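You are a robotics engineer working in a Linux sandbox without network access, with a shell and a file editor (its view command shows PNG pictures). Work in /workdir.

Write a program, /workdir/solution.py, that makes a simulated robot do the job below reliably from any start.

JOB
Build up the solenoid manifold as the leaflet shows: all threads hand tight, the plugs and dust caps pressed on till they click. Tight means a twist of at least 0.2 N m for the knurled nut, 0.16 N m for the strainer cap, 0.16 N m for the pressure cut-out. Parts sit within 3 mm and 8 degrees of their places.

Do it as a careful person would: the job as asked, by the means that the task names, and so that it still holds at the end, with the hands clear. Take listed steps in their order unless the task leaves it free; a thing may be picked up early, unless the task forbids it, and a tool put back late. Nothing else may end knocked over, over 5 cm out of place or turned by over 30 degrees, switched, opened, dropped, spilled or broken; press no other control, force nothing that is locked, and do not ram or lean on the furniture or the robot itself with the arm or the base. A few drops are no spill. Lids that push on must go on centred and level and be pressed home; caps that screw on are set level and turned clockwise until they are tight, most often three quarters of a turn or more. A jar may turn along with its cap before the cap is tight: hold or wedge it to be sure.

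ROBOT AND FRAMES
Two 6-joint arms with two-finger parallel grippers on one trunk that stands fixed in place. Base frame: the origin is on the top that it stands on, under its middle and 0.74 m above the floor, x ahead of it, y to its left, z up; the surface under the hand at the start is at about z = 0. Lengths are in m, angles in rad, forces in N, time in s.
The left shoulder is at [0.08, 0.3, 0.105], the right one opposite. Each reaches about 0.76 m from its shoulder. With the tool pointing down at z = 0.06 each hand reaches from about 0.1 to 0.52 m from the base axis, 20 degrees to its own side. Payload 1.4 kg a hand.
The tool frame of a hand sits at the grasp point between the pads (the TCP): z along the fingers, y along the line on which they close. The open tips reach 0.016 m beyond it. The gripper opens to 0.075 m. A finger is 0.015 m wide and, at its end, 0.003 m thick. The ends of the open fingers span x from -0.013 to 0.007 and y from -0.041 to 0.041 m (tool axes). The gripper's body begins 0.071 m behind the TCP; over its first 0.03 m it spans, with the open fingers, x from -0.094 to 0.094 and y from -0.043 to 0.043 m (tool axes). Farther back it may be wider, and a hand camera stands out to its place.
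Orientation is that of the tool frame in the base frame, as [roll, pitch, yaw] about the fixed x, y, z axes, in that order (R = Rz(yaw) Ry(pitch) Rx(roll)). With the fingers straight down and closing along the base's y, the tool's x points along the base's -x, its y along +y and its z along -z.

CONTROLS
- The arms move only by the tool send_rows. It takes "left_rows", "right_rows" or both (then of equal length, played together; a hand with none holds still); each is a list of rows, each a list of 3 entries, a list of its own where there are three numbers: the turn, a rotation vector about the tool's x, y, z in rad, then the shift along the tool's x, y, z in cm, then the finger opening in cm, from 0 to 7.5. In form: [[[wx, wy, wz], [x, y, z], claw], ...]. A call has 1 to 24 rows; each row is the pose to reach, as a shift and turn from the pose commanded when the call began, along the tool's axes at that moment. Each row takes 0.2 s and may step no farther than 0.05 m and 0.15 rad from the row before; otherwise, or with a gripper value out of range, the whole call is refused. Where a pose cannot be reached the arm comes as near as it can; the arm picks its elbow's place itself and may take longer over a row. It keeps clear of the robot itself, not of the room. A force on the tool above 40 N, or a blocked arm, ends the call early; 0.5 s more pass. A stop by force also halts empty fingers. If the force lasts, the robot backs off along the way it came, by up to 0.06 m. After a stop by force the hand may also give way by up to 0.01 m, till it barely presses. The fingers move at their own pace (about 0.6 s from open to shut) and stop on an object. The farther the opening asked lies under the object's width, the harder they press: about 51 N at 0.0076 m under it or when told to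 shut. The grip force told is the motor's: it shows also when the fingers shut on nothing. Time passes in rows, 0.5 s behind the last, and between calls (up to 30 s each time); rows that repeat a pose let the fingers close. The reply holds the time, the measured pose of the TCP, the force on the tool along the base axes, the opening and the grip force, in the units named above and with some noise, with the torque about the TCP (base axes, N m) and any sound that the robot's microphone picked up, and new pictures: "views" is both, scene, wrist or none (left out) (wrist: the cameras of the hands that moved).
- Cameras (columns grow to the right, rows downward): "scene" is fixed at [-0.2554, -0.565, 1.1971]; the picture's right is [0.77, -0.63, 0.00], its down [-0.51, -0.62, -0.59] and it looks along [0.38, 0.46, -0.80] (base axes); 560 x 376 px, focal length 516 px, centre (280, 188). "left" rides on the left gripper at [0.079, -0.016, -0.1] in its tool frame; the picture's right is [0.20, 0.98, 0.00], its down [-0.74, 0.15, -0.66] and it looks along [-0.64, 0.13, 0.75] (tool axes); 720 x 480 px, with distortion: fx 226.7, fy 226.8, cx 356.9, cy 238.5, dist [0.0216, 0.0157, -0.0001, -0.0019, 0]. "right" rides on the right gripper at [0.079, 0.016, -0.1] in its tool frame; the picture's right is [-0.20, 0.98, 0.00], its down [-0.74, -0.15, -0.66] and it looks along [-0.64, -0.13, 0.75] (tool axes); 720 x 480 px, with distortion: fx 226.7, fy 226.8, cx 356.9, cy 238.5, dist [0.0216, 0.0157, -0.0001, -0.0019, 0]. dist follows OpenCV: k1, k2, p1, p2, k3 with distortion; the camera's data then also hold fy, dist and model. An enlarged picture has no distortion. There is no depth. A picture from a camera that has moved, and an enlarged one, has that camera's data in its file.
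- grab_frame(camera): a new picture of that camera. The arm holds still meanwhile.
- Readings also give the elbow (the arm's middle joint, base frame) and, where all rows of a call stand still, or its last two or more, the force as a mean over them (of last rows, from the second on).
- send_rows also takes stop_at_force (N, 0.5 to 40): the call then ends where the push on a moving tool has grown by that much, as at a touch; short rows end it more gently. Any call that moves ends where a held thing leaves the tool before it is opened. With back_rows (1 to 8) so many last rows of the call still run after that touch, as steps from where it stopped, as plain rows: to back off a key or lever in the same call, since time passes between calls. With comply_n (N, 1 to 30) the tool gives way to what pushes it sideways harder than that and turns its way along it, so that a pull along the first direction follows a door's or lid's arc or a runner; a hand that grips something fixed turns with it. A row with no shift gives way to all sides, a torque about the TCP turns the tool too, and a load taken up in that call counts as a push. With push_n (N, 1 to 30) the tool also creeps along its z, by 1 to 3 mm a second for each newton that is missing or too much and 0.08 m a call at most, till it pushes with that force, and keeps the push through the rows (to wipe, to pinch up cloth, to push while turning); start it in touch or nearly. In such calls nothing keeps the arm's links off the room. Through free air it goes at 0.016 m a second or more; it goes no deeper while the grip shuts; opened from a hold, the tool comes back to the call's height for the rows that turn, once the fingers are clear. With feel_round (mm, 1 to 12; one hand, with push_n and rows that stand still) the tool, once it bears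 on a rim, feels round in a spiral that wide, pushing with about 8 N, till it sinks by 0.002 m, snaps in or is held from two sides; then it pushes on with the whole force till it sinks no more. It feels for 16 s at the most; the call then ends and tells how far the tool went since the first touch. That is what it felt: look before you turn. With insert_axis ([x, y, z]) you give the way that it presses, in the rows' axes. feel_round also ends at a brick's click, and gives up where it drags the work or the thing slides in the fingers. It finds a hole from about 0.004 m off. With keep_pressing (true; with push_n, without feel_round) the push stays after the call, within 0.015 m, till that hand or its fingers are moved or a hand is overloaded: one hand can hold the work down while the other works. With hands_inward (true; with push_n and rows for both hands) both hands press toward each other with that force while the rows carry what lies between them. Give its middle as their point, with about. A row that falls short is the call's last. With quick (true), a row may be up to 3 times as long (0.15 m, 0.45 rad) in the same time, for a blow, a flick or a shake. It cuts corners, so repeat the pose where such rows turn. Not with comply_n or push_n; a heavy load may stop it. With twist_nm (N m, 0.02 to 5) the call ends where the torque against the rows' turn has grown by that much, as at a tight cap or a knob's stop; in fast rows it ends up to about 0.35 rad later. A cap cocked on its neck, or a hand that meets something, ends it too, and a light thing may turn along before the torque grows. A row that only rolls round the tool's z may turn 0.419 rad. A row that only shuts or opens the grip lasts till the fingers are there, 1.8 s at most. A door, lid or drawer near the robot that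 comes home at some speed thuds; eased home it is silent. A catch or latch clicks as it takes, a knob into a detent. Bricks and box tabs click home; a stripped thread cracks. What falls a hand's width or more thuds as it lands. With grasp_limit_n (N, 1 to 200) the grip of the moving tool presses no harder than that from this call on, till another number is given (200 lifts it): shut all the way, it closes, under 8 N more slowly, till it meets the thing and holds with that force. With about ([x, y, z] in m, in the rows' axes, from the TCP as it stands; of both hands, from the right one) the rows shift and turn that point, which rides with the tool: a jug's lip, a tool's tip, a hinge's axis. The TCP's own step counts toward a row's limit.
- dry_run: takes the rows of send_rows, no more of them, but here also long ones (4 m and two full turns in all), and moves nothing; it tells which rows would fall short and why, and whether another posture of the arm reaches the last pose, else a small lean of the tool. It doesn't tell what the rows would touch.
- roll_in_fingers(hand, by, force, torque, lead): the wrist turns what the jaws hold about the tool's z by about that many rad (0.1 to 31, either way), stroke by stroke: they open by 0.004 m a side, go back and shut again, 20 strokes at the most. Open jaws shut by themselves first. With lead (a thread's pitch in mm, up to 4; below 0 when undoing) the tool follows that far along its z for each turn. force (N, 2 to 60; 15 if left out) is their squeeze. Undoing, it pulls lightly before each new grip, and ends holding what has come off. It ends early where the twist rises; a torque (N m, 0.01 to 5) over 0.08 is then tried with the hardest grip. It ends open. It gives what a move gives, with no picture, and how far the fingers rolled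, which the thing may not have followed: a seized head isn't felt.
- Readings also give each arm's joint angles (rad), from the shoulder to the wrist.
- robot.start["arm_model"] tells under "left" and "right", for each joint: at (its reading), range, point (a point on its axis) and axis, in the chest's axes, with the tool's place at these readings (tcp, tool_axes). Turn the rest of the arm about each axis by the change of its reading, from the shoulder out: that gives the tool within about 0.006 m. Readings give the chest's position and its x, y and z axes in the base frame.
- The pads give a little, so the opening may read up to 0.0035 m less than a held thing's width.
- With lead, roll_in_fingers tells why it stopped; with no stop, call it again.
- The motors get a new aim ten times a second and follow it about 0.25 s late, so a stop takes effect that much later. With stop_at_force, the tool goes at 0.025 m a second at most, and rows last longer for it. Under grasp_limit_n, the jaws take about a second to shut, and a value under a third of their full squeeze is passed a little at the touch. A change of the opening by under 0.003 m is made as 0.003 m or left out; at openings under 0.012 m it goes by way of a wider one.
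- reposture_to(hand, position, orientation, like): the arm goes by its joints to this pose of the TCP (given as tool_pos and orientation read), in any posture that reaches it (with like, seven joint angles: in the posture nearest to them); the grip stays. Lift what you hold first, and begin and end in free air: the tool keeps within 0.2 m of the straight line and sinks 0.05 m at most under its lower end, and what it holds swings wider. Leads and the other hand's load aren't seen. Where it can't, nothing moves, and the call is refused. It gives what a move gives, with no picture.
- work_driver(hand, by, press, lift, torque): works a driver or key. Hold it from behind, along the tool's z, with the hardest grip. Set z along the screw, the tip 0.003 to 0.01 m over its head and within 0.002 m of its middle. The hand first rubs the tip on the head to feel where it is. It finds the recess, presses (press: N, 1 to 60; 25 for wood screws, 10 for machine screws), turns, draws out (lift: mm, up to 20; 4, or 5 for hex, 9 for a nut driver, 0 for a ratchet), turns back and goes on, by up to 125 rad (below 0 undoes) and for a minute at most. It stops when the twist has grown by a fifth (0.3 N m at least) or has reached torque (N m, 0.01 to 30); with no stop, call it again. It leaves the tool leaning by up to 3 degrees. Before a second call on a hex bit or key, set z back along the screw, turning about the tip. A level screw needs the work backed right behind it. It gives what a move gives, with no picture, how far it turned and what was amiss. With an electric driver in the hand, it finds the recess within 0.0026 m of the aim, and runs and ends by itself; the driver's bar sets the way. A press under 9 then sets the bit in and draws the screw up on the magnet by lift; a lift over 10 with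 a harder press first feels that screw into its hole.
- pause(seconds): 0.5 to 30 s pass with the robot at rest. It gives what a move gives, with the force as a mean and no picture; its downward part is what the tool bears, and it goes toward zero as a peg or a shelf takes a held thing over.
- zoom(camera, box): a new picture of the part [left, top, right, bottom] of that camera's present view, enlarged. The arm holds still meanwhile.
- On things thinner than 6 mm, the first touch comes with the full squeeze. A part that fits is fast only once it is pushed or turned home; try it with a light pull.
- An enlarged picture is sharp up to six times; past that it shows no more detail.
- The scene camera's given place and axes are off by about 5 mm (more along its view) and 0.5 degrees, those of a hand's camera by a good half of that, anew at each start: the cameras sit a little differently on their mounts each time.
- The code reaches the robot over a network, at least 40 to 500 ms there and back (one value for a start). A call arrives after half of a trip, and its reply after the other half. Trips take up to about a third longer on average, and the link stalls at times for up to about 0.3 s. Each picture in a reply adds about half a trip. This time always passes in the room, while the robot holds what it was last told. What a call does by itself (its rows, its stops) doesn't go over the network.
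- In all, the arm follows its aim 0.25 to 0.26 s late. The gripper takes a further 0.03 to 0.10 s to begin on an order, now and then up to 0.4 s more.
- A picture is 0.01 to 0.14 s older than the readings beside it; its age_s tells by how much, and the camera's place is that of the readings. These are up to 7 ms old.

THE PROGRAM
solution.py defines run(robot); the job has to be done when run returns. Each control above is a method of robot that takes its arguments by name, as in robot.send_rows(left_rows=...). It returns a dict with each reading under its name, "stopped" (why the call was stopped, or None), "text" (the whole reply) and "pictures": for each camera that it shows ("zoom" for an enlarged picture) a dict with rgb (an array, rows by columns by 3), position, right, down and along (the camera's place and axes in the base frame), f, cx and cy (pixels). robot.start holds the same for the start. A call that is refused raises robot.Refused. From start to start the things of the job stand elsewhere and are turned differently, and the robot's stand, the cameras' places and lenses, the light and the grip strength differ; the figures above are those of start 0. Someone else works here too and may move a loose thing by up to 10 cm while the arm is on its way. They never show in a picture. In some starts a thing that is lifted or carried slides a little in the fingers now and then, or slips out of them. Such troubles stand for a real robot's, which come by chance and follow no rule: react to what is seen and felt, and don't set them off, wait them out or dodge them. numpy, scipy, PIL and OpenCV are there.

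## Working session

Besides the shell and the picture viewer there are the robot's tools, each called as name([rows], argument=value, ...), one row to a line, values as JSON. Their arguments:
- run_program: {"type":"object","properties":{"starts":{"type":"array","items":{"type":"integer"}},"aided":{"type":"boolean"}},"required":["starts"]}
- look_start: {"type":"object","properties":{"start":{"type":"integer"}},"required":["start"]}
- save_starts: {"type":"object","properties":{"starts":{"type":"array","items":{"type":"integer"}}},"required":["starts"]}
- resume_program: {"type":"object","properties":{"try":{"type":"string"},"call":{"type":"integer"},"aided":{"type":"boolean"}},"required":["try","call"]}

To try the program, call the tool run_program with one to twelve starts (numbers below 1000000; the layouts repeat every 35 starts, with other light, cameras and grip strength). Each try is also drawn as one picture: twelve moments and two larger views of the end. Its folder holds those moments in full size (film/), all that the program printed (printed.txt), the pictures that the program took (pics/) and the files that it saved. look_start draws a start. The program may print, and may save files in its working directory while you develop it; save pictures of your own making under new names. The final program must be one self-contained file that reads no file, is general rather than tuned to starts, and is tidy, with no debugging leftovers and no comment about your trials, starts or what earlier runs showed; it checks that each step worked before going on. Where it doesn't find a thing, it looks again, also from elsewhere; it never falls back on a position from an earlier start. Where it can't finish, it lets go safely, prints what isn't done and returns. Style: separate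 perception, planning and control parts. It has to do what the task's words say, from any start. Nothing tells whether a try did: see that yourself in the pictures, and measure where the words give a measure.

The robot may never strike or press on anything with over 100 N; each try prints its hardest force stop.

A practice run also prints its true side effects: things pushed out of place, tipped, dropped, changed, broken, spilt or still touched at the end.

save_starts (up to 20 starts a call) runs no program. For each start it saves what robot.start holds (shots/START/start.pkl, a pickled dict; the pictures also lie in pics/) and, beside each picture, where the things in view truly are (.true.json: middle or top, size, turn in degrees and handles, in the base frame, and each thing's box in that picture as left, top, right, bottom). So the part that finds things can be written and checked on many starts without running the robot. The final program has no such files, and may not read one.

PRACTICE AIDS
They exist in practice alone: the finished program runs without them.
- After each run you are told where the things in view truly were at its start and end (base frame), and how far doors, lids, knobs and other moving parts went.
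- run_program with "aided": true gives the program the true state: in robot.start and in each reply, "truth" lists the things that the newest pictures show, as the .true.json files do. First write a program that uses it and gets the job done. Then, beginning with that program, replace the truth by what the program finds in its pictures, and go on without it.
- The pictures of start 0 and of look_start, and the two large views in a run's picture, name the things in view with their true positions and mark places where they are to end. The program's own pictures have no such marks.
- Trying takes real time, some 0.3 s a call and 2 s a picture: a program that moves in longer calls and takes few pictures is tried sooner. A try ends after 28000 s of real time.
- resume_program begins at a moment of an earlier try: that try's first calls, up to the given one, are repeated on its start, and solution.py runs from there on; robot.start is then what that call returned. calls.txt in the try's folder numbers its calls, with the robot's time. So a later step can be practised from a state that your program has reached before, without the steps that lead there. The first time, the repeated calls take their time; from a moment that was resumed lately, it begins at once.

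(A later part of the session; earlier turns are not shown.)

```bash
cd /workdir && ls && wc -l src/*.py && cat src/b_models.py
```

```text
__pycache__
build.sh
dev
old
pics
runs
shots
solution.py
src
start0
tools
   222 src/a_geometry.py
   258 src/b_models.py
    79 src/c_kinematics.py
   270 src/d_vision.py
   137 src/e_belief.py
   299 src/f_world.py
   238 src/g_finder.py
   399 src/h_planning.py
     9 src/head.py
   305 src/i_control.py
   453 src/j_job.py
  2669 total
# =====================================================================================================================
# Models: the parts, the fixtures and the robot, with sizes in millimetres
# =====================================================================================================================

WOOD, DARK, SLATE, LIGHT, STEEL, BRASS, COPPER, RED, GREEN, BLUE, ANY = range(11)

# Share, mean and spread of (log red/green, log blue/green, log brightness), relative to the bench's wood.
COLOUR_MODES = {
    WOOD: [(0.9, (0, 0, -0.05), (0.04, 0.06, 0.22)), (0.1, (-0.02, 0.03, -0.5), (0.04, 0.07, 0.25))],
    DARK: [(0.8, (-0.15, 0.27, -1.2), (0.06, 0.08, 0.45)), (0.2, (-0.05, 0.12, -1.7), (0.1, 0.12, 0.4))],
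    SLATE: [(1, (-0.14, 0.27, -0.75), (0.06, 0.08, 0.35))],
    LIGHT: [(0.6, (-0.17, 0.26, 0.2), (0.05, 0.07, 0.25)), (0.4, (-0.14, 0.23, -0.5), (0.06, 0.08, 0.35))],
    STEEL: [(0.7, (0, 0.04, -0.55), (0.07, 0.12, 0.35)), (0.3, (-0.16, 0.27, 0), (0.05, 0.07, 0.4))],
    BRASS: [(0.9, (0.1, -0.65, -0.7), (0.12, 0.22, 0.55)), (0.1, (-0.21, -0.15, 0.35), (0.05, 0.22, 0.2))],
    COPPER: [(1, (0.38, -0.18, -0.5), (0.2, 0.17, 0.45))],
    RED: [(1, (1.1, 0.2, -0.85), (0.24, 0.13, 0.45))],
    GREEN: [(1, (-0.9, -0.28, -1.0), (0.3, 0.18, 0.5))],
    BLUE: [(1, (-0.62, 0.85, -0.65), (0.18, 0.16, 0.5))],
}

TOOL_DOWN = np.diag([-1.0, 1.0, -1.0])
TIP = 16 * MM
WIDEST = 75 * MM

# A grip closes through a point at a height on the part's axis (or aside from it), with the finger tips a depth beyond
# that point, which lies a lead ahead of their middle. Its turns (degrees) take the part's y axis to the closing line.
ALONG_X, ALONG_Y, ALONG_Z = (90 * Z, 270 * Z), (0 * Z, 180 * Z), (90 * X, 270 * X)
Grip = collections.namedtuple("Grip", "width height depth turns cost aside lead", defaults=[ALONG_Y[:1], 0, 0, 0])
Grasp = collections.namedtuple("Grasp", "frame width cost")


class Kind:
    """A kind of part, standing on its origin: its looks, hull, sides to rest on, grasps and carrying squeeze (N)."""

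    def __init__(self, name, solids, hull, ups, grips, squeeze, turned=True):
        self.name, self.shape, self.hull, self.squeeze = name, Shape(solids), Shape(hull), squeeze
        self.turned, self.height = turned, self.hull.corners[:, 2].max()
        bulk = max(solids, key=lambda solid: solid.half.prod())
        self.colour, self.bulk_middle = bulk.colour, bulk.middle
        self.rests, self.lowest_up = [self.resting(up) for up in ups], min(up[2] for up in ups)
        slants = np.arange(15 * DEG, np.arccos(self.lowest_up), 30 * DEG)
        self.leanings = [self.resting(rot(yaw * Z) @ rot(slant * Y) @ Z) for slant in slants
                         for yaw in np.arange(0, 6, 9 if turned else 0.52 / np.sin(slant))]
        self.grasps = [Grasp(pose(np.array([0, grip.aside, grip.height]) * MM, turn * DEG)
                             @ pose(turn=rot(pitch * DEG * Y) @ TOOL_DOWN)
                             @ pose((-grip.lead * MM, 0, grip.depth * MM - TIP)), grip.width * MM, grip.cost)
                       for grip in grips for turn in grip.turns for pitch in np.arange(-180, 180, 7.5)]
        # The turns about its axis that leave the part as it is.
        self.spins = np.array([pose(turn=spin * DEG * Z) for spin in range(0, 360, 15 if turned else 360)])

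    def resting(self, up):
        """The pose in which the part, with one of its directions up, touches the bench over the origin."""
        turn = rot(np.pi * X if up[2] < -0.99 else turn_between(up, Z))
        return pose(-(self.hull.corners @ turn[2]).min() * Z - (turn @ self.hull.middle) * (1, 1, 0), turn)


def coil_solids(colour):
    walls = [((-13.3, -11), (-10.3, 10.3)), ((11, 13.3), (-10.3, 10.3)), ((-13.3, 13.3), (8.1, 10.3)),
             ((-13.3, 13.3), (-10.3, -8.1))]
    return [block((-19, 19), (-19, 19), (0, 40), colour), rod(12.6, 39, 40.05, LIGHT), rod(7.1, 39, 40.1, ANY),
            block((-14.3, 14.3), (-19.05, 0), (26.3, 36.8), LIGHT),
            block((-13.4, 13.4), (-51.7, -19), (0.3, 11.7), colour),
            *[block(xs, ys, (11.7, 20.8), DARK, at=(0, -39, 0)) for xs, ys in walls]]


def coil_kind(name, colour):
    hull = [block((-19, 19), (-19, 19), (0, 40), ANY), block((-13.4, 13.4), (-52, -19), (0.4, 20.8), ANY)]
    grips = [Grip(38, 19, 7, ALONG_X), Grip(38, 31, 6, ALONG_Y, 0.3), Grip(38, 31, 5, ALONG_X, 0.6),
             Grip(40, 20, 9, ALONG_Z, 0.6)]
    return Kind(name, coil_solids(colour), hull, [Z, X, -X, -Y, -Z], grips, 30, turned=False)


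def dust_cap_kind(name, colour):
    return Kind(name, [lathe([(10.8, 0), (10.8, 13.9), (9.9, 16)], colour), rod(7.7, -0.05, 1, ANY)],
                [rod(10.8, 0, 16, ANY, sides=12)], [Z, X, -Z],
                [Grip(21.6, 9, 5), *[Grip(21.6, height, 2.5, cost=1, lead=2.5) for height in (5, 11)]], 35)


RING = Kind("seal ring", tube(7.6, 12, 0, 7.6, DARK), [rod(11.6, 0, 8, ANY, sides=12)], [Z, X],
            [Grip(23, 4, 2.5), Grip(23, 3.5, 0.3, cost=0.4, lead=3.5)], 1.5)
NUT = Kind("knurled nut", [lathe([(14, 4), (14, 14.9), (12.75, 16)], BRASS), rod(9, 0, 4, BRASS),
                           rod(6.1, 15, 16.05, ANY), rod(6.7, -0.05, 1, ANY)],
           [rod(9, 0, 4, ANY, sides=12), rod(13.6, 4, 16, ANY, sides=12)], [Z, X, -Z],
           [Grip(27, 10.5, 3.5), Grip(27, 8.5, 3, cost=1)], 25)
STRAINER_CAP = Kind("strainer cap", [lathe([(17.75, 0), (17.75, 24.7), (15.9, 27)], BRASS), rod(14.2, -0.05, 1, ANY)],
                    [rod(17.75, 0, 27, ANY, sides=12)], [Z, X, -Z], [Grip(35.5, 17, 7), Grip(35.5, 9, 6, cost=1)], 30)
STRAINER = Kind("mesh strainer", [rod(9.85, 0, 41.9, STEEL), rod(10, 41.9, 48, STEEL), rod(10, 48, 48.02, LIGHT),
                                  rod(7.6, 47, 48.05, DARK)],
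                [rod(10, 0, 48, ANY, sides=12)], [Z, X, -Z], [Grip(20, 39, 6), Grip(20, 30, 5, cost=0.3)], 10)
CUT_OUT = Kind("pressure cut-out",
               [rod(8.6, 0, 10.3, BRASS, sharp=False), lathe([(10.8, 10.3), (13.2, 11.9), (13.2, 18.6)], STEEL),
                rod(13.5, 18.6, 22.5, RED), lathe([(14, 22.5), (14, 43.5), (12.2, 45)], LIGHT), rod(7.7, 45, 46, DARK),
                rod(6.3, -0.05, 1, ANY)],
               [rod(9, 0, 10.3, ANY, sides=12), rod(13.2, 10.3, 46, ANY, sides=12)], [X, Z, -Z],
               [Grip(26.5, 32, 6), Grip(26.5, 26, 4, cost=1), Grip(46, 23, 5, ALONG_Z, 1)], 25)
PLUG = Kind("coil plug",
            [block((-9.3, 9.3), (-6.85, 6.85), (0, 9.3), DARK),
             block((-12.5, 12.5), (-12.5, 12.5), (9.3, 36), LIGHT, 2.5),
             rod(7.4, 12.5, 18.5, LIGHT, at=(0, 0, 22.9), axis=-Y, sides=6),
             lathe([(6.75, 18.5), (6.75, 25.2), (5.8, 25.9)], DARK, at=(0, 0, 22.9), axis=-Y)],
            [block((-9.3, 9.3), (-6.85, 6.85), (0, 9.3), ANY), block((-12.5, 12.5), (-12.5, 12.5), (9.3, 36), ANY),
             rod(7.4, 12.5, 25.9, ANY, at=(0, 0, 22.9), axis=-Y, sides=8)], [X, -X, Z, -Y, -Z],
            [Grip(25, 25, 6, ALONG_X), Grip(38.4, 22.9, 6, ALONG_Y, 0.3, -6.7), Grip(36, 18, 4, ALONG_Z, 0.3),
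             Grip(25, 18, 5, ALONG_X, 1)], 30, turned=False)
RED_CAP, BLUE_CAP = dust_cap_kind("red dust cap", RED), dust_cap_kind("blue dust cap", BLUE)
BLUE_COIL, GREEN_COIL = coil_kind("blue coil", BLUE), coil_kind("green coil", GREEN)
RED_COIL = coil_kind("red coil", RED)


@functools.lru_cache(64)
def squeezed_ring(gap):
    """A seal ring between fingers at an opening in millimetres."""
    scales = 1 - np.clip(1 - gap / 24.4, 0, 0.15) * np.array([0.35, 0.7, 0.35, 0])
    return Shape([solid.moved(np.diag(scales)) for solid in RING.shape.solids], soft=True)


POSTS = (-72, 0, 72)
HOUSING, NIPPLE, STUB = -148, 148, 61.9


def manifold_solids():
    """The manifold about the bench under its middle post; x runs from the housing to the nipple, y to the back."""
    solids = [block((-184, 184), (-29.1, 84.1), (0, 8), SLATE),
              rod(7, HOUSING, NIPPLE, COPPER, at=(0, 0, 28.6), axis=X),
              block((-45.3, 45.3), (-24.9, -12.3), (8, 8.1), LIGHT)]
    for x in POSTS:
        at, branch = (x, 0, 0), (x, 0, 28.6)
        solids += [block((-17, 17), (-16, 16), (15.5, 40), BRASS, 3, at=at),
                   rod(13.7, 40, 48.1, BRASS, at=at, sides=6, phase=np.pi / 6), rod(7, 48.1, 94.3, STEEL, at=at),
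                   lathe([(5.8, 94.3), (5.8, 103), (5.2, 105.4)], STEEL, at=at),
                   block((-13.25, 13.25), (19.8, 22.7), (35.4, 71.2), STEEL, at=at),
                   rod(5.75, 0, 65.75, COPPER, at=branch, axis=Y), rod(6.7, 65.75, 77.2, BRASS, at=branch, axis=Y)]
    housing, nipple = (HOUSING, 0, 0), (NIPPLE, 0, 0)
    solids += [rod(14.55, 8, 72.7, BRASS, at=housing), rod(12.8, 72.7, 85.7, BRASS, at=housing),
               rod(10.7, 84.7, 85.75, ANY, at=housing), rod(11.2, 17.3, 44, BRASS, at=nipple, sides=6),
               rod(4, 44, 56.7, COPPER, at=nipple), rod(7.1, 56.7, 62.7, BRASS, at=nipple, sides=6),
               lathe([(5.4, 62.7), (5.4, 71.3), (3.6, 73.7)], BRASS, at=nipple)]
    for x, side, colour in ((HOUSING, -1, RED), (NIPPLE, 1, BLUE)):
        solids += [rod(7.4, 0, STUB - 8, COPPER, at=(x, 0, 28.6), axis=Y),
                   rod(7.4, 36.6, 65.1, COPPER, at=(x, STUB, 0)), rod(6.5, 64.1, 65.15, ANY, at=(x, STUB, 0)),
                   rod(7.4, -8, 8, COPPER, at=(x, STUB - 5, 33.6), axis=unit(Y + Z), sharp=False),
                   block((x - 14.2, x + 14.2), (47.1, 77), (8, 8.1), colour),
                   block((-7.4, 7.4), (-14.2, 14.2), (8, 34.5), COPPER, at=(110 * side, 0, 0)),
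                   *[rod(4.7, 8, 13, STEEL, at=(110 * side, y, 0), sides=6) for y in (-17.1, 70.4)]]
    return solids


MANIFOLD = Shape(manifold_solids())

# A part's place on the manifold (on a coil, if it has a base), how it goes on, the heights of its foot where it meets
# its seat, to which it is lowered without force and where it ends, and the turn (rad) that takes a thread home.
Step = collections.namedtuple("Step", "kind place method mouth rest seat turn base", defaults=[0, None])
COIL_STEPS = [Step(kind, (x, 0), "slide", 105.5, 56, 56) for kind, x in zip((BLUE_COIL, GREEN_COIL, RED_COIL), POSTS)]
STEPS = [Step(STRAINER, (HOUSING, 0), "slide", 86, 58, 52),
         Step(RED_CAP, (HOUSING, STUB), "press", 65.5, 57, 56), Step(BLUE_CAP, (NIPPLE, STUB), "press", 65.5, 57, 56),
         Step(STRAINER_CAP, (HOUSING, 0), "screw", 86, 83, 78.3, 16),
         Step(CUT_OUT, (NIPPLE, 0), "screw", 74, 71, 65, 22),
         *[Step(RING, (x, 0), "slide", 105.5, 68, 48.1) for x in POSTS], *COIL_STEPS,
         *[Step(NUT, (x, 0), "screw", 105.5, 102, 96, 39) for x in POSTS],
         *[Step(PLUG, (0, -39), "press", 77, 75, 69, base=coil) for coil in COIL_STEPS]]

# What stands at a fixed place beside the manifold: the plug holder, the cans, the rail, and the floor round the bench.
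HOLDER = Shape([block((-95, 95), (-22, 22), (0, 13), WOOD, at=(319, -26, 0)),
                *[block((-14.5, 14.5), (-13, 13), (13, 21), WOOD, at=(319 + x, -26, 0)) for x in (-64, 0, 64)]])
BACKGROUND = Shape([rod(50, 0, 260, ANY, at=(-505, 323, 0), sides=8), rod(50, 0, 260, ANY, at=(-610, 332, 0), sides=8),
                    block((-1500, 1500), (385, 1500), (0, 60), ANY), block((-1500, 1500), (440, 1500), (0, 300), ANY)])
FLOOR = Shape([block((-2500, -680), (-1500, 400), (-1, 0), ANY), block((680, 2500), (-1500, 400), (-1, 0), ANY),
               block((-700, 700), (-1500, -395), (-1, 0), ANY)])


def leaflet_shape(half_width, ahead, foot):
    """The leaning board about the middle of its lower edge, and the foot behind it."""
    board = [block((-half_width, half_width), (-ahead, 2), (0, 299 + ahead), LIGHT),
             block((-200, 200), (-0.1, 0), (10, 287), ANY, sharp=False)]
    return Shape([*[solid.moved(pose(4 * MM * Z, -30.5 * DEG * X)) for solid in board],
                  block((-half_width, half_width), (20, 190), (0, foot), ANY, sharp=False)])


LEAFLET, LEAFLET_HULL, LEAFLET_ROOM = leaflet_shape(211, 0, 2), leaflet_shape(217, 4, 25), leaflet_shape(320, 30, 25)
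LEAFLET_PLACE = pose((0.02, 0.172, 0))

# Where the manifold and the leaflet may stand before the robot, as long as they have not been found.
UNEXPLORED = Shape([block((200, 900), (-600, 600), (0, 106), ANY), block((520, 900), (-600, 600), (0, 300), ANY)])


def capsule(start, end, radius):
    """A solid round a line between two points."""
    start, line = np.array(start, float), np.subtract(end, start)
    length = np.linalg.norm(line)
    return lathe([(0.6 * radius, -radius), (radius, -0.4 * radius), (radius, length + 0.4 * radius),
                  (0.6 * radius, length + radius)], ANY, at=start, axis=line / length, sides=10)


def beads(start, end, radius):
    """Spheres (x, y, z, radius in metres) along a line between two points."""
    count = 2 + int(np.linalg.norm(np.subtract(end, start)) / max(1.1 * radius, 5))
    return np.c_[np.linspace(start, end, count), np.full(count, radius)] * MM


MAST = Shape([rod(57, 0, 45, ANY, sides=12), capsule((0, 0, 40), (0, 0, 65), 41),
              capsule((-2, 0, 77), (-158, 0, 535), 24), capsule((-158, 0, 535), (-157, 0, 675), 30),
              capsule((-122, -38, 665), (-122, 38, 665), 38)])
PEDESTAL = Shape([rod(47, 0, 130, ANY, sides=12)])
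FOOT_PLATE = Shape([block((-42, 42), (-104, 104), (0, 2), ANY)])

# The zone round each foot from which, as from the mast, the robot itself holds back these spheres on a hand.
GUARDED = Shape([block((-96, 36), (-110, 110), (0, 60), ANY), rod(60, 0, 160, ANY, sides=12)])
GUARDED_BEADS = np.concatenate([beads((83, 0, -108), (85, 0, -114), 20),
                                *[beads((x, 50 * side, -60), (-5, 28 * side, 0), 18)
                                  for x in (-70, -5) for side in (-1, 1)]])

# Capsules on each moving link, in the upright posture and about the turntable's axis.
LIMBS = {1: [((20, 0, 105), (20, 0, 369), 40), ((20, -12, 369), (20, 12, 369), 46)],
         2: [((20, 0, 369), (-40, 0, 420), 46), ((-43, -14, 403), (-43, 14, 403), 45),
             ((-40, 0, 420), (-40, 0, 614), 38)],
         3: [((-40, -12, 614), (-40, 12, 614), 38), ((-60, 0, 630), (-95, 0, 688), 36)],
         4: [((-40, 0, 680), (-40, 0, 740), 33)]}
LIMB_SHAPES = {link: Shape([capsule(*limb) for limb in limbs]) for link, limbs in LIMBS.items()}
LIMB_BEADS = {link: np.concatenate([beads(*limb) for limb in limbs]) for link, limbs in LIMBS.items()}
LIMB_BEADS[1] = LIMB_BEADS[1][LIMB_BEADS[1][:, 2] > 0.2]

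# A finger in the tool's frame, level by level: z, its back's x, and its inner and outer y beyond half the opening.
FINGER = [(15.8, -4.4, 0, 2.7), (2.6, -15.9, 0, 5.3), (-10.3, -26.9, 0.7, 7.2), (-35.6, -51, 2.4, 17.9),
          (-52.4, -75, 4.1, 25.7)]
FINGER_FRONT = 6.3
PALM = Shape([block((-100, 8), (-66, 66), (-90, -50), ANY)])
HAND = Shape([*PALM.solids, capsule((-44, 0, -100), (-44, 0, -130), 32), block((0, 97), (-30, 30), (-126, -95), ANY)])


@functools.lru_cache(64)
def finger_shape(gap):
    """Both fingers at an opening in millimetres."""
    solids = []
    for side in (-1, 1):
        rings = np.array([[(x, side * (gap / 2 + y), z) for x, y in
                           ((FINGER_FRONT, inner), (FINGER_FRONT, outer), (back, outer), (back, inner))]
                          for z, back, inner, outer in FINGER]) * MM
        solids += [Solid(rings[k:k + 2], DARK) for k in range(len(rings) - 1)]
    return Shape(solids)


@functools.lru_cache(64)
def hand_beads(gap, camera_y):
    """Spheres that fill the gripper and its camera in the tool's frame, at an opening in millimetres."""
    levels = np.array(FINGER[::-1])
    spheres = []
    for z in (14.4, 10.5, 6, 1, -5, -12, -20, -29, -39, -50):
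        back, inner, outer = (np.interp(z, levels[:, 0], levels[:, k]) for k in (1, 2, 3))
        radius, back = (outer - inner) / 2, back - 2.5
        for y in (gap / 2 + inner + radius) * np.array([-1, 1]):
            spheres.append(beads((FINGER_FRONT + 1 - radius, y, z), (back + radius, y, z), radius))
    spheres += [beads((-85, y, -76), (-8, y, -76), 16) for y in (-28, 0, 28)]
    spheres += [beads((-92, -36, z), (-92, 36, z), 8) for z in (-62, -100)]
    spheres += [beads((-44, 0, -95), (-44, 0, -125), 31), beads((-10, camera_y, -100), (70, camera_y, -112), 9),
                beads((83, camera_y, -108), (85, camera_y, -114), 18)]
    spheres = np.concatenate(spheres)
    spheres[:, 3] += 0.012 * np.linalg.norm(spheres[:, :3] - TIP * Z, axis=1) * (spheres[:, 2] < 0)
    return spheres
```

```bash
cd /workdir && cat src/g_finder.py
```

```text
# =====================================================================================================================
# Perception: finding the parts
# =====================================================================================================================

CELL = 3 * MM
GRID = np.stack(np.meshgrid(np.arange(-0.15, 0.8, CELL), np.arange(-0.9, 0.9, CELL), indexing="ij"), -1)
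GRID = np.dstack([GRID, np.full(GRID.shape[:2], 12 * MM)])

# The merit is the area (square mm) whose colour a part explains, and the quality that of its fit, less some doubts.
Sighting = collections.namedtuple("Sighting", "view kind frame flat merit quality fit", defaults=[0, None])


class Finder:
    """Tells which part lies where, and keeps track of how much of the bench has been looked at."""

    def __init__(self, eyes):
        self.eyes, self.world = eyes, eyes.world
        self.unseen, self.doubtful, self.disproved = np.ones(GRID.shape[:2], bool), [], []

    def restart(self):
        self.unseen[:], self.doubtful = True, []

    def spots(self, centre):
        """The middles of the stretches of bench that no picture has shown, large ones near a centre first."""
        world, points = self.world, GRID.reshape(-1, 3) + 8 * MM * Z
        local = apply(inv(world.frame(world.manifold)), points)
        free = clearances([*world.hulls(), *world.fixtures(), *world.standing()], points, np.zeros(len(points)), 0.01)
        likely = (free > 4 * MM) & (np.abs(local[:, :2] - (0, -0.03)) < (0.65, 0.35)).all(1)
        likely = np.float32(likely * np.exp(-np.linalg.norm(points - centre, axis=1) / 0.2)).reshape(GRID.shape[:2])
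        while (wide := cv2.erode(likely * self.unseen, np.ones((5, 5)))).any():
            spot = GRID.reshape(-1, 3)[(cv2.GaussianBlur(wide, (0, 0), 0.04 / CELL) * (wide > 0)).argmax()]
            yield spot
            self.unseen &= np.linalg.norm(GRID - spot, axis=-1) > 0.04

    def floors(self, points):
        """The height of what lies under each point: the bench, the manifold's plate or the holder."""
        local = apply(inv(self.world.frame(self.world.manifold)), points)
        return np.max([(solid.middle[2] + solid.half[2]) * (np.abs(local - solid.middle) < solid.half)[:, :2].all(1)
                       for solid in (MANIFOLD.solids[0], HOLDER.solids[0])], axis=0)

    def hovering(self, kind, frame):
        """How far a part in a pose would be over what lies under it."""
        corners = apply(frame, kind.hull.corners)
        return (corners[:, 2] - self.floors(0.85 * corners + 0.15 * corners.mean(0))).min()

    def crowded(self, points, without, within):
        """Whether any of the points is that near to something which a part could lean or lie on."""
        bodies = [*self.world.hulls(without=without), *self.world.fixtures()]
        return clearances(bodies, points, np.zeros(len(points)), within).min() < within

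    def blots(self, view):
        """Places in a view whose colour nothing known explains, each with the colours that are found there."""
        pixels = view.project(GRID)
        distance = np.linalg.norm(GRID - view.eye, axis=-1)
        inside = view.inside(pixels) & ((GRID - view.eye) @ view.camera[:3, 2] > 0.03)
        behind, depth = np.full(inside.shape, ANY), np.zeros(inside.shape)
        depth[inside], behind[inside], _ = cast(self.world.bodies() + view.robot, view.eye, view.rays(pixels[inside]))
        suits = np.zeros((ANY + 1, *inside.shape), np.float32)
        suits[:, inside] = view.suits(slice(None), pixels[inside])
        known = explained(suits, behind)
        clear = inside & (depth > distance - 0.01) & (view.f / distance > 450)
        self.unseen &= ~cv2.erode(np.uint8(clear), np.ones((5, 5))).astype(bool)
        colours = sorted({kind.colour for kind in KINDS})
        maps = np.array([cv2.GaussianBlur(suits[c] * (1 - known), (0, 0), 6 * MM / CELL) for c in colours])
        strength = maps.max(0)
        peaks = (strength == cv2.dilate(strength, np.ones((9, 9)))) & (strength > 0.15) & (depth > distance - 0.06)
        peaks = sorted(map(tuple, np.argwhere(peaks)), key=lambda peak: -strength[peak])[:20]
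        return [(GRID[peak], [c for c, level in zip(colours, maps) if level[peak] > 0.4 * strength[peak]])
                for peak in peaks]

    def guesses(self, view, place, kind, rests, levels, others, reach):
        """Sightings by colour alone, for ways of resting on levels near a place; the best first."""
        sightings = []
        for rest, level in itertools.product(rests, levels):
            centre = view.on_plane(view.project(place), level + apply(rest, kind.hull.middle)[2])[0]
            found = match(view, kind.shape, resting_frames(kind, (*centre[:2], level), [rest]), others, reach)[0]
            merit = found.gain * found.quality * (found.quality > 0.5 and found.shown > 0.45)
            sightings.append(Sighting(view, kind, found.frame, rests is kind.rests, merit))
        return sorted(sightings, key=lambda found: -found.merit)

    def judged(self, guess, without, perched):
        """A guess fitted to the edges, with less credit for a pose that is unusual or that the part could not keep."""
        view, kind, frame = guess[:3]
        spread = (resting_spread(frame, kind, 4 * MM, flat=guess.flat) + model_error(view, frame, kind.shape)
                  + spread_of(1.5 * MM, 0.5 * DEG))
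        centre = pose(apply(frame, kind.hull.middle))
        starts = [centre @ pose(turn=swing * DEG * Z) @ inv(centre) @ frame for swing in (0, -5, 5)]
        found = best_fit(view, Body(kind.shape, frame), self.world.bodies(without), spread, 12, 0.65, starts, 2)
        if guess.flat:
            swing = rotvec(found.frame @ inv(frame))[2]
            frame = pose(found.frame[:3, 3] * (1, 1, 0) + frame[2, 3] * Z, rot(swing * Z) @ frame[:3, :3])
        else:
            sight = unit(apply(found.frame, kind.hull.middle) - view.eye)
            frame = shifted(found.frame, -sight / sight[2] * (not perched) * self.hovering(kind, found.frame))
        usual = guess.flat and abs(frame[2, 2] - kind.rests[0][2, 2]) < 0.1 and abs(frame[2, 1]) < 0.1
        borne = perched or abs(self.hovering(kind, frame)) < 2 * MM
        clashing = self.crowded(apply(frame, 0.6 * kind.hull.corners + 0.4 * kind.hull.middle), without, 0.1 * MM)
        doubts = (0.06 + 40 / guess.merit) * (not usual) + 0.15 * (not borne) + 0.3 * clashing
        return guess._replace(frame=frame, quality=(found.quality - doubts) * (found.count > 30), fit=found)

    def identify(self, view, place, kinds, reach, without=None, perched=False):
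        """The part that best explains the picture near a place; a perched one may lie on top of something."""
        others, levels = self.world.bodies(without), set(self.floors(place + 0.02 * np.array([X, Y, -X, -Y, 0 * Z])))
        levels |= {0.025, 0.04, 0.055} if perched and self.crowded(place[None], without, 0.03) else set()

        def best_of(guesses):
            likely = [guess for guess in guesses[:8] if guess.merit > 0.5 * guesses[0].merit]
            return max((self.judged(guess, without, perched) for guess in likely), key=lambda found: found.quality)

        guesses = max((self.guesses(view, place, kind, kind.rests, levels, others, max(reach, 0.8 * kind.shape.radius))
                       for kind in kinds), key=lambda guesses: guesses[0].merit)
        if guesses[0].merit < 60:
            return guesses[0]
        best = best_of(guesses)
        if best.quality < 0.55 and without:
            frame = self.world.frame(without)
            flat = any(rest[2, :3] @ frame[2, :3] > np.cos(2 * DEG) for rest in best.kind.rests)
            best = max(best, best_of([best._replace(frame=frame, flat=flat)]), key=lambda found: found.quality)
        if best.quality < 0.55:
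            corners = apply(best.frame, best.kind.hull.corners)
            levels = [corners[:, 2].min()]
            guesses = self.guesses(view, corners.mean(0), best.kind, best.kind.leanings, levels, others, reach)
            if guesses[0].merit > best.merit * 0.8:
                best = max(best, best_of(guesses), key=lambda found: found.quality)
        if best.quality > 0.2 and -best.frame[2, 2] > best.kind.lowest_up - 0.5:
            return self.right_way_round(best, without, perched)
        return best

    def right_way_round(self, found, part, perched):
        """A sighting, or the same with the part's ends swapped if that explains more; a tie goes to how it last lay."""
        middle, axis = pose(found.kind.hull.middle), self.world.frame(part)[:3, 2] if part else Z
        frame = found.frame @ middle @ pose(turn=np.pi * Y) @ inv(middle)
        shift = apply(found.frame, found.kind.bulk_middle) - apply(frame, found.kind.bulk_middle)
        swapped = self.judged(found._replace(frame=shifted(frame, shift * (1, 1, 0))), part, perched)
        lead = evidence(found.fit, swapped.fit) - evidence(swapped.fit, found.fit) + 0.015 * found.frame[:3, 2] @ axis
        return (found if lead > 0 else swapped)._replace(quality=max(found.quality, swapped.quality))

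    def register(self, part, sighting):
        """Takes a sighting as a part's pose."""
        self.world.put(part, "bench", sighting.frame, resting_spread(sighting.frame, part.kind, flat=sighting.flat))
        if not self.eyes.measure_thing(sighting.view, part, 0.35, starts=[sighting.fit.frame]):
            part.parent = None
        return part.parent is not None

    def taken(self, place):
        return clearances(self.world.hulls(), place[None], np.zeros(1), 0.01)[0] < 5 * MM

    def detect(self, views, perched=False):
        """Looks for the missing parts in views that their cameras still have; the best explanations go first."""
        wanted, places, sightings = {part.kind.colour for part in self.world.missing()}, [], []
        for view in views:
            for place, colours in self.blots(view):
                passed = places + (self.disproved if view.name == "scene" else [])
                if (wanted.intersection(colours) and not self.taken(place)
                        and all(np.linalg.norm((place - other)[:2]) > 0.015 for other in passed)):
                    places.append(place)
                    near = view if view.scale(place) > 1500 else self.eyes.take(view.name, place, 0.2)
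                    kinds = [kind for kind in KINDS if kind.colour in colours]
                    sightings.append(self.identify(near, place, kinds, 0.018, perched=perched))
        for found in sorted(sightings, key=lambda found: -found.merit * found.quality):
            part = next((part for part in self.world.missing() if part.kind is found.kind), None)
            middle = apply(found.frame, found.kind.hull.middle)
            if found.merit > 70 and not self.taken(middle):
                lenient = perched or (found.merit > 330 and found.view.name in SIDES)
                if not (part and found.quality > (0.45 if lenient else 0.55) and self.register(part, found)):
                    self.unseen |= np.linalg.norm((GRID - middle)[..., :2], axis=-1) < 0.03
                    self.doubtful.append((found.quality - 0.2 * (not part), middle))

    def doubtful_places(self):
        """Where something was seen that nearly passed as a missing part, the likeliest first."""
        places = []
        for quality, place in sorted(self.doubtful, key=lambda doubt: -doubt[0]):
            if quality > 0.2 and all(np.linalg.norm(place - other) > 0.02 for other in places):
                places.append(place)
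        return [place for place in places if not self.taken(place)]

    def confirm(self, view, part):
        """Finds a loose part afresh near where it is thought to be; one that is not there counts as missing."""
        middle, reach = self.world.middle(part), np.clip(self.eyes.doubt(view, part), 0.012, 0.03)
        perched = self.hovering(part.kind, self.world.frame(part)) > 0.01
        found = self.identify(view, middle, [part.kind], reach, part, perched)
        self.world.lose(part)
        if found.quality > 0.33 and self.register(part, found):
            return True
        self.disproved.append(middle)
        return False

    def presence(self, view, part):
        self.eyes.refresh(view)
        return presence(view, Body(part.shape, self.world.frame(part)), self.world.bodies(part))

    def absent(self, view, part):
        """Whether a view plainly shows that a part is not where it is thought to be."""
        return self.presence(view, part) < -0.2

    def check(self, view, part, **options):
        """Measures a part where it is thought to be and tells whether that worked; an absent one counts as missing."""
        if self.eyes.measure_thing(view, part, 0.45, **options):
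            return True
        if self.absent(view, part):
            self.world.lose(part)
        return False

    def confirm_mounted(self, view, part):
        """Measures a part on its seat, or higher up where it may have stuck."""
        world, step = self.world, part.step
        self.eyes.measure_thing(view, world.manifold)
        if self.eyes.measure_thing(view, part, 0.45, retries=6):
            return True
        world.mount(part, step, 30 * MM, 9)
        starts = [world.seat(step, height) for height in np.arange(step.seat, step.mouth + 5, 4)]
        if self.eyes.measure_thing(view, part, 0.5, starts=starts) or (part.kind is RING and self.hooked(view, part)):
            return True
        world.mount(part, step, 4 * MM)
        return False

    def hooked(self, view, ring):
        """Measures a ring that hangs askew on the end of its post."""
        world, step = self.world, ring.step
        frames = resting_frames(RING, world.seat(step, step.mouth - 13)[:3, 3], [RING.resting(X + Z)], 30)
        found = match(view, RING.shape, frames, world.bodies(ring), 0.012)
        world.put(ring, "manifold", world.seat_on_manifold(step, step.mouth - 6),
                  spread_of(np.array([4, 4, 2]) * MM, np.array([30, 30, 0.3]) * DEG, about=RING.hull.middle), step)
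        starts = [pose(each.frame[:3, 3], turn_between(Z, each.frame[:3, 2])) @ pose(turn=world.frame(ring)[:3, :3])
                  for each in found]
        return found[0].gain > 60 and self.eyes.measure_thing(view, ring, 0.45, starts=starts)

    def confirm_held(self, view, part):
        """Measures how a part sits in the hand, also if it has slid there."""
        world = self.world
        squeezed = part.kind is RING and not self.crowded(world.middle(part)[None], part, 1 * MM)
        shape = squeezed_ring(round(world.gaps[part.parent] / MM, 1)) if squeezed else part.shape
        measure = functools.partial(self.eyes.measure, view, shape, lambda: world.pose(part), world.bodies(part))
        if measure(0.55):
            return True
        frame = world.belief.values[part]
        world.put(part, part.parent, frame, grip_spread(frame, 4 * MM, 8 * DEG))
        return measure(0.3, retries=8)
```

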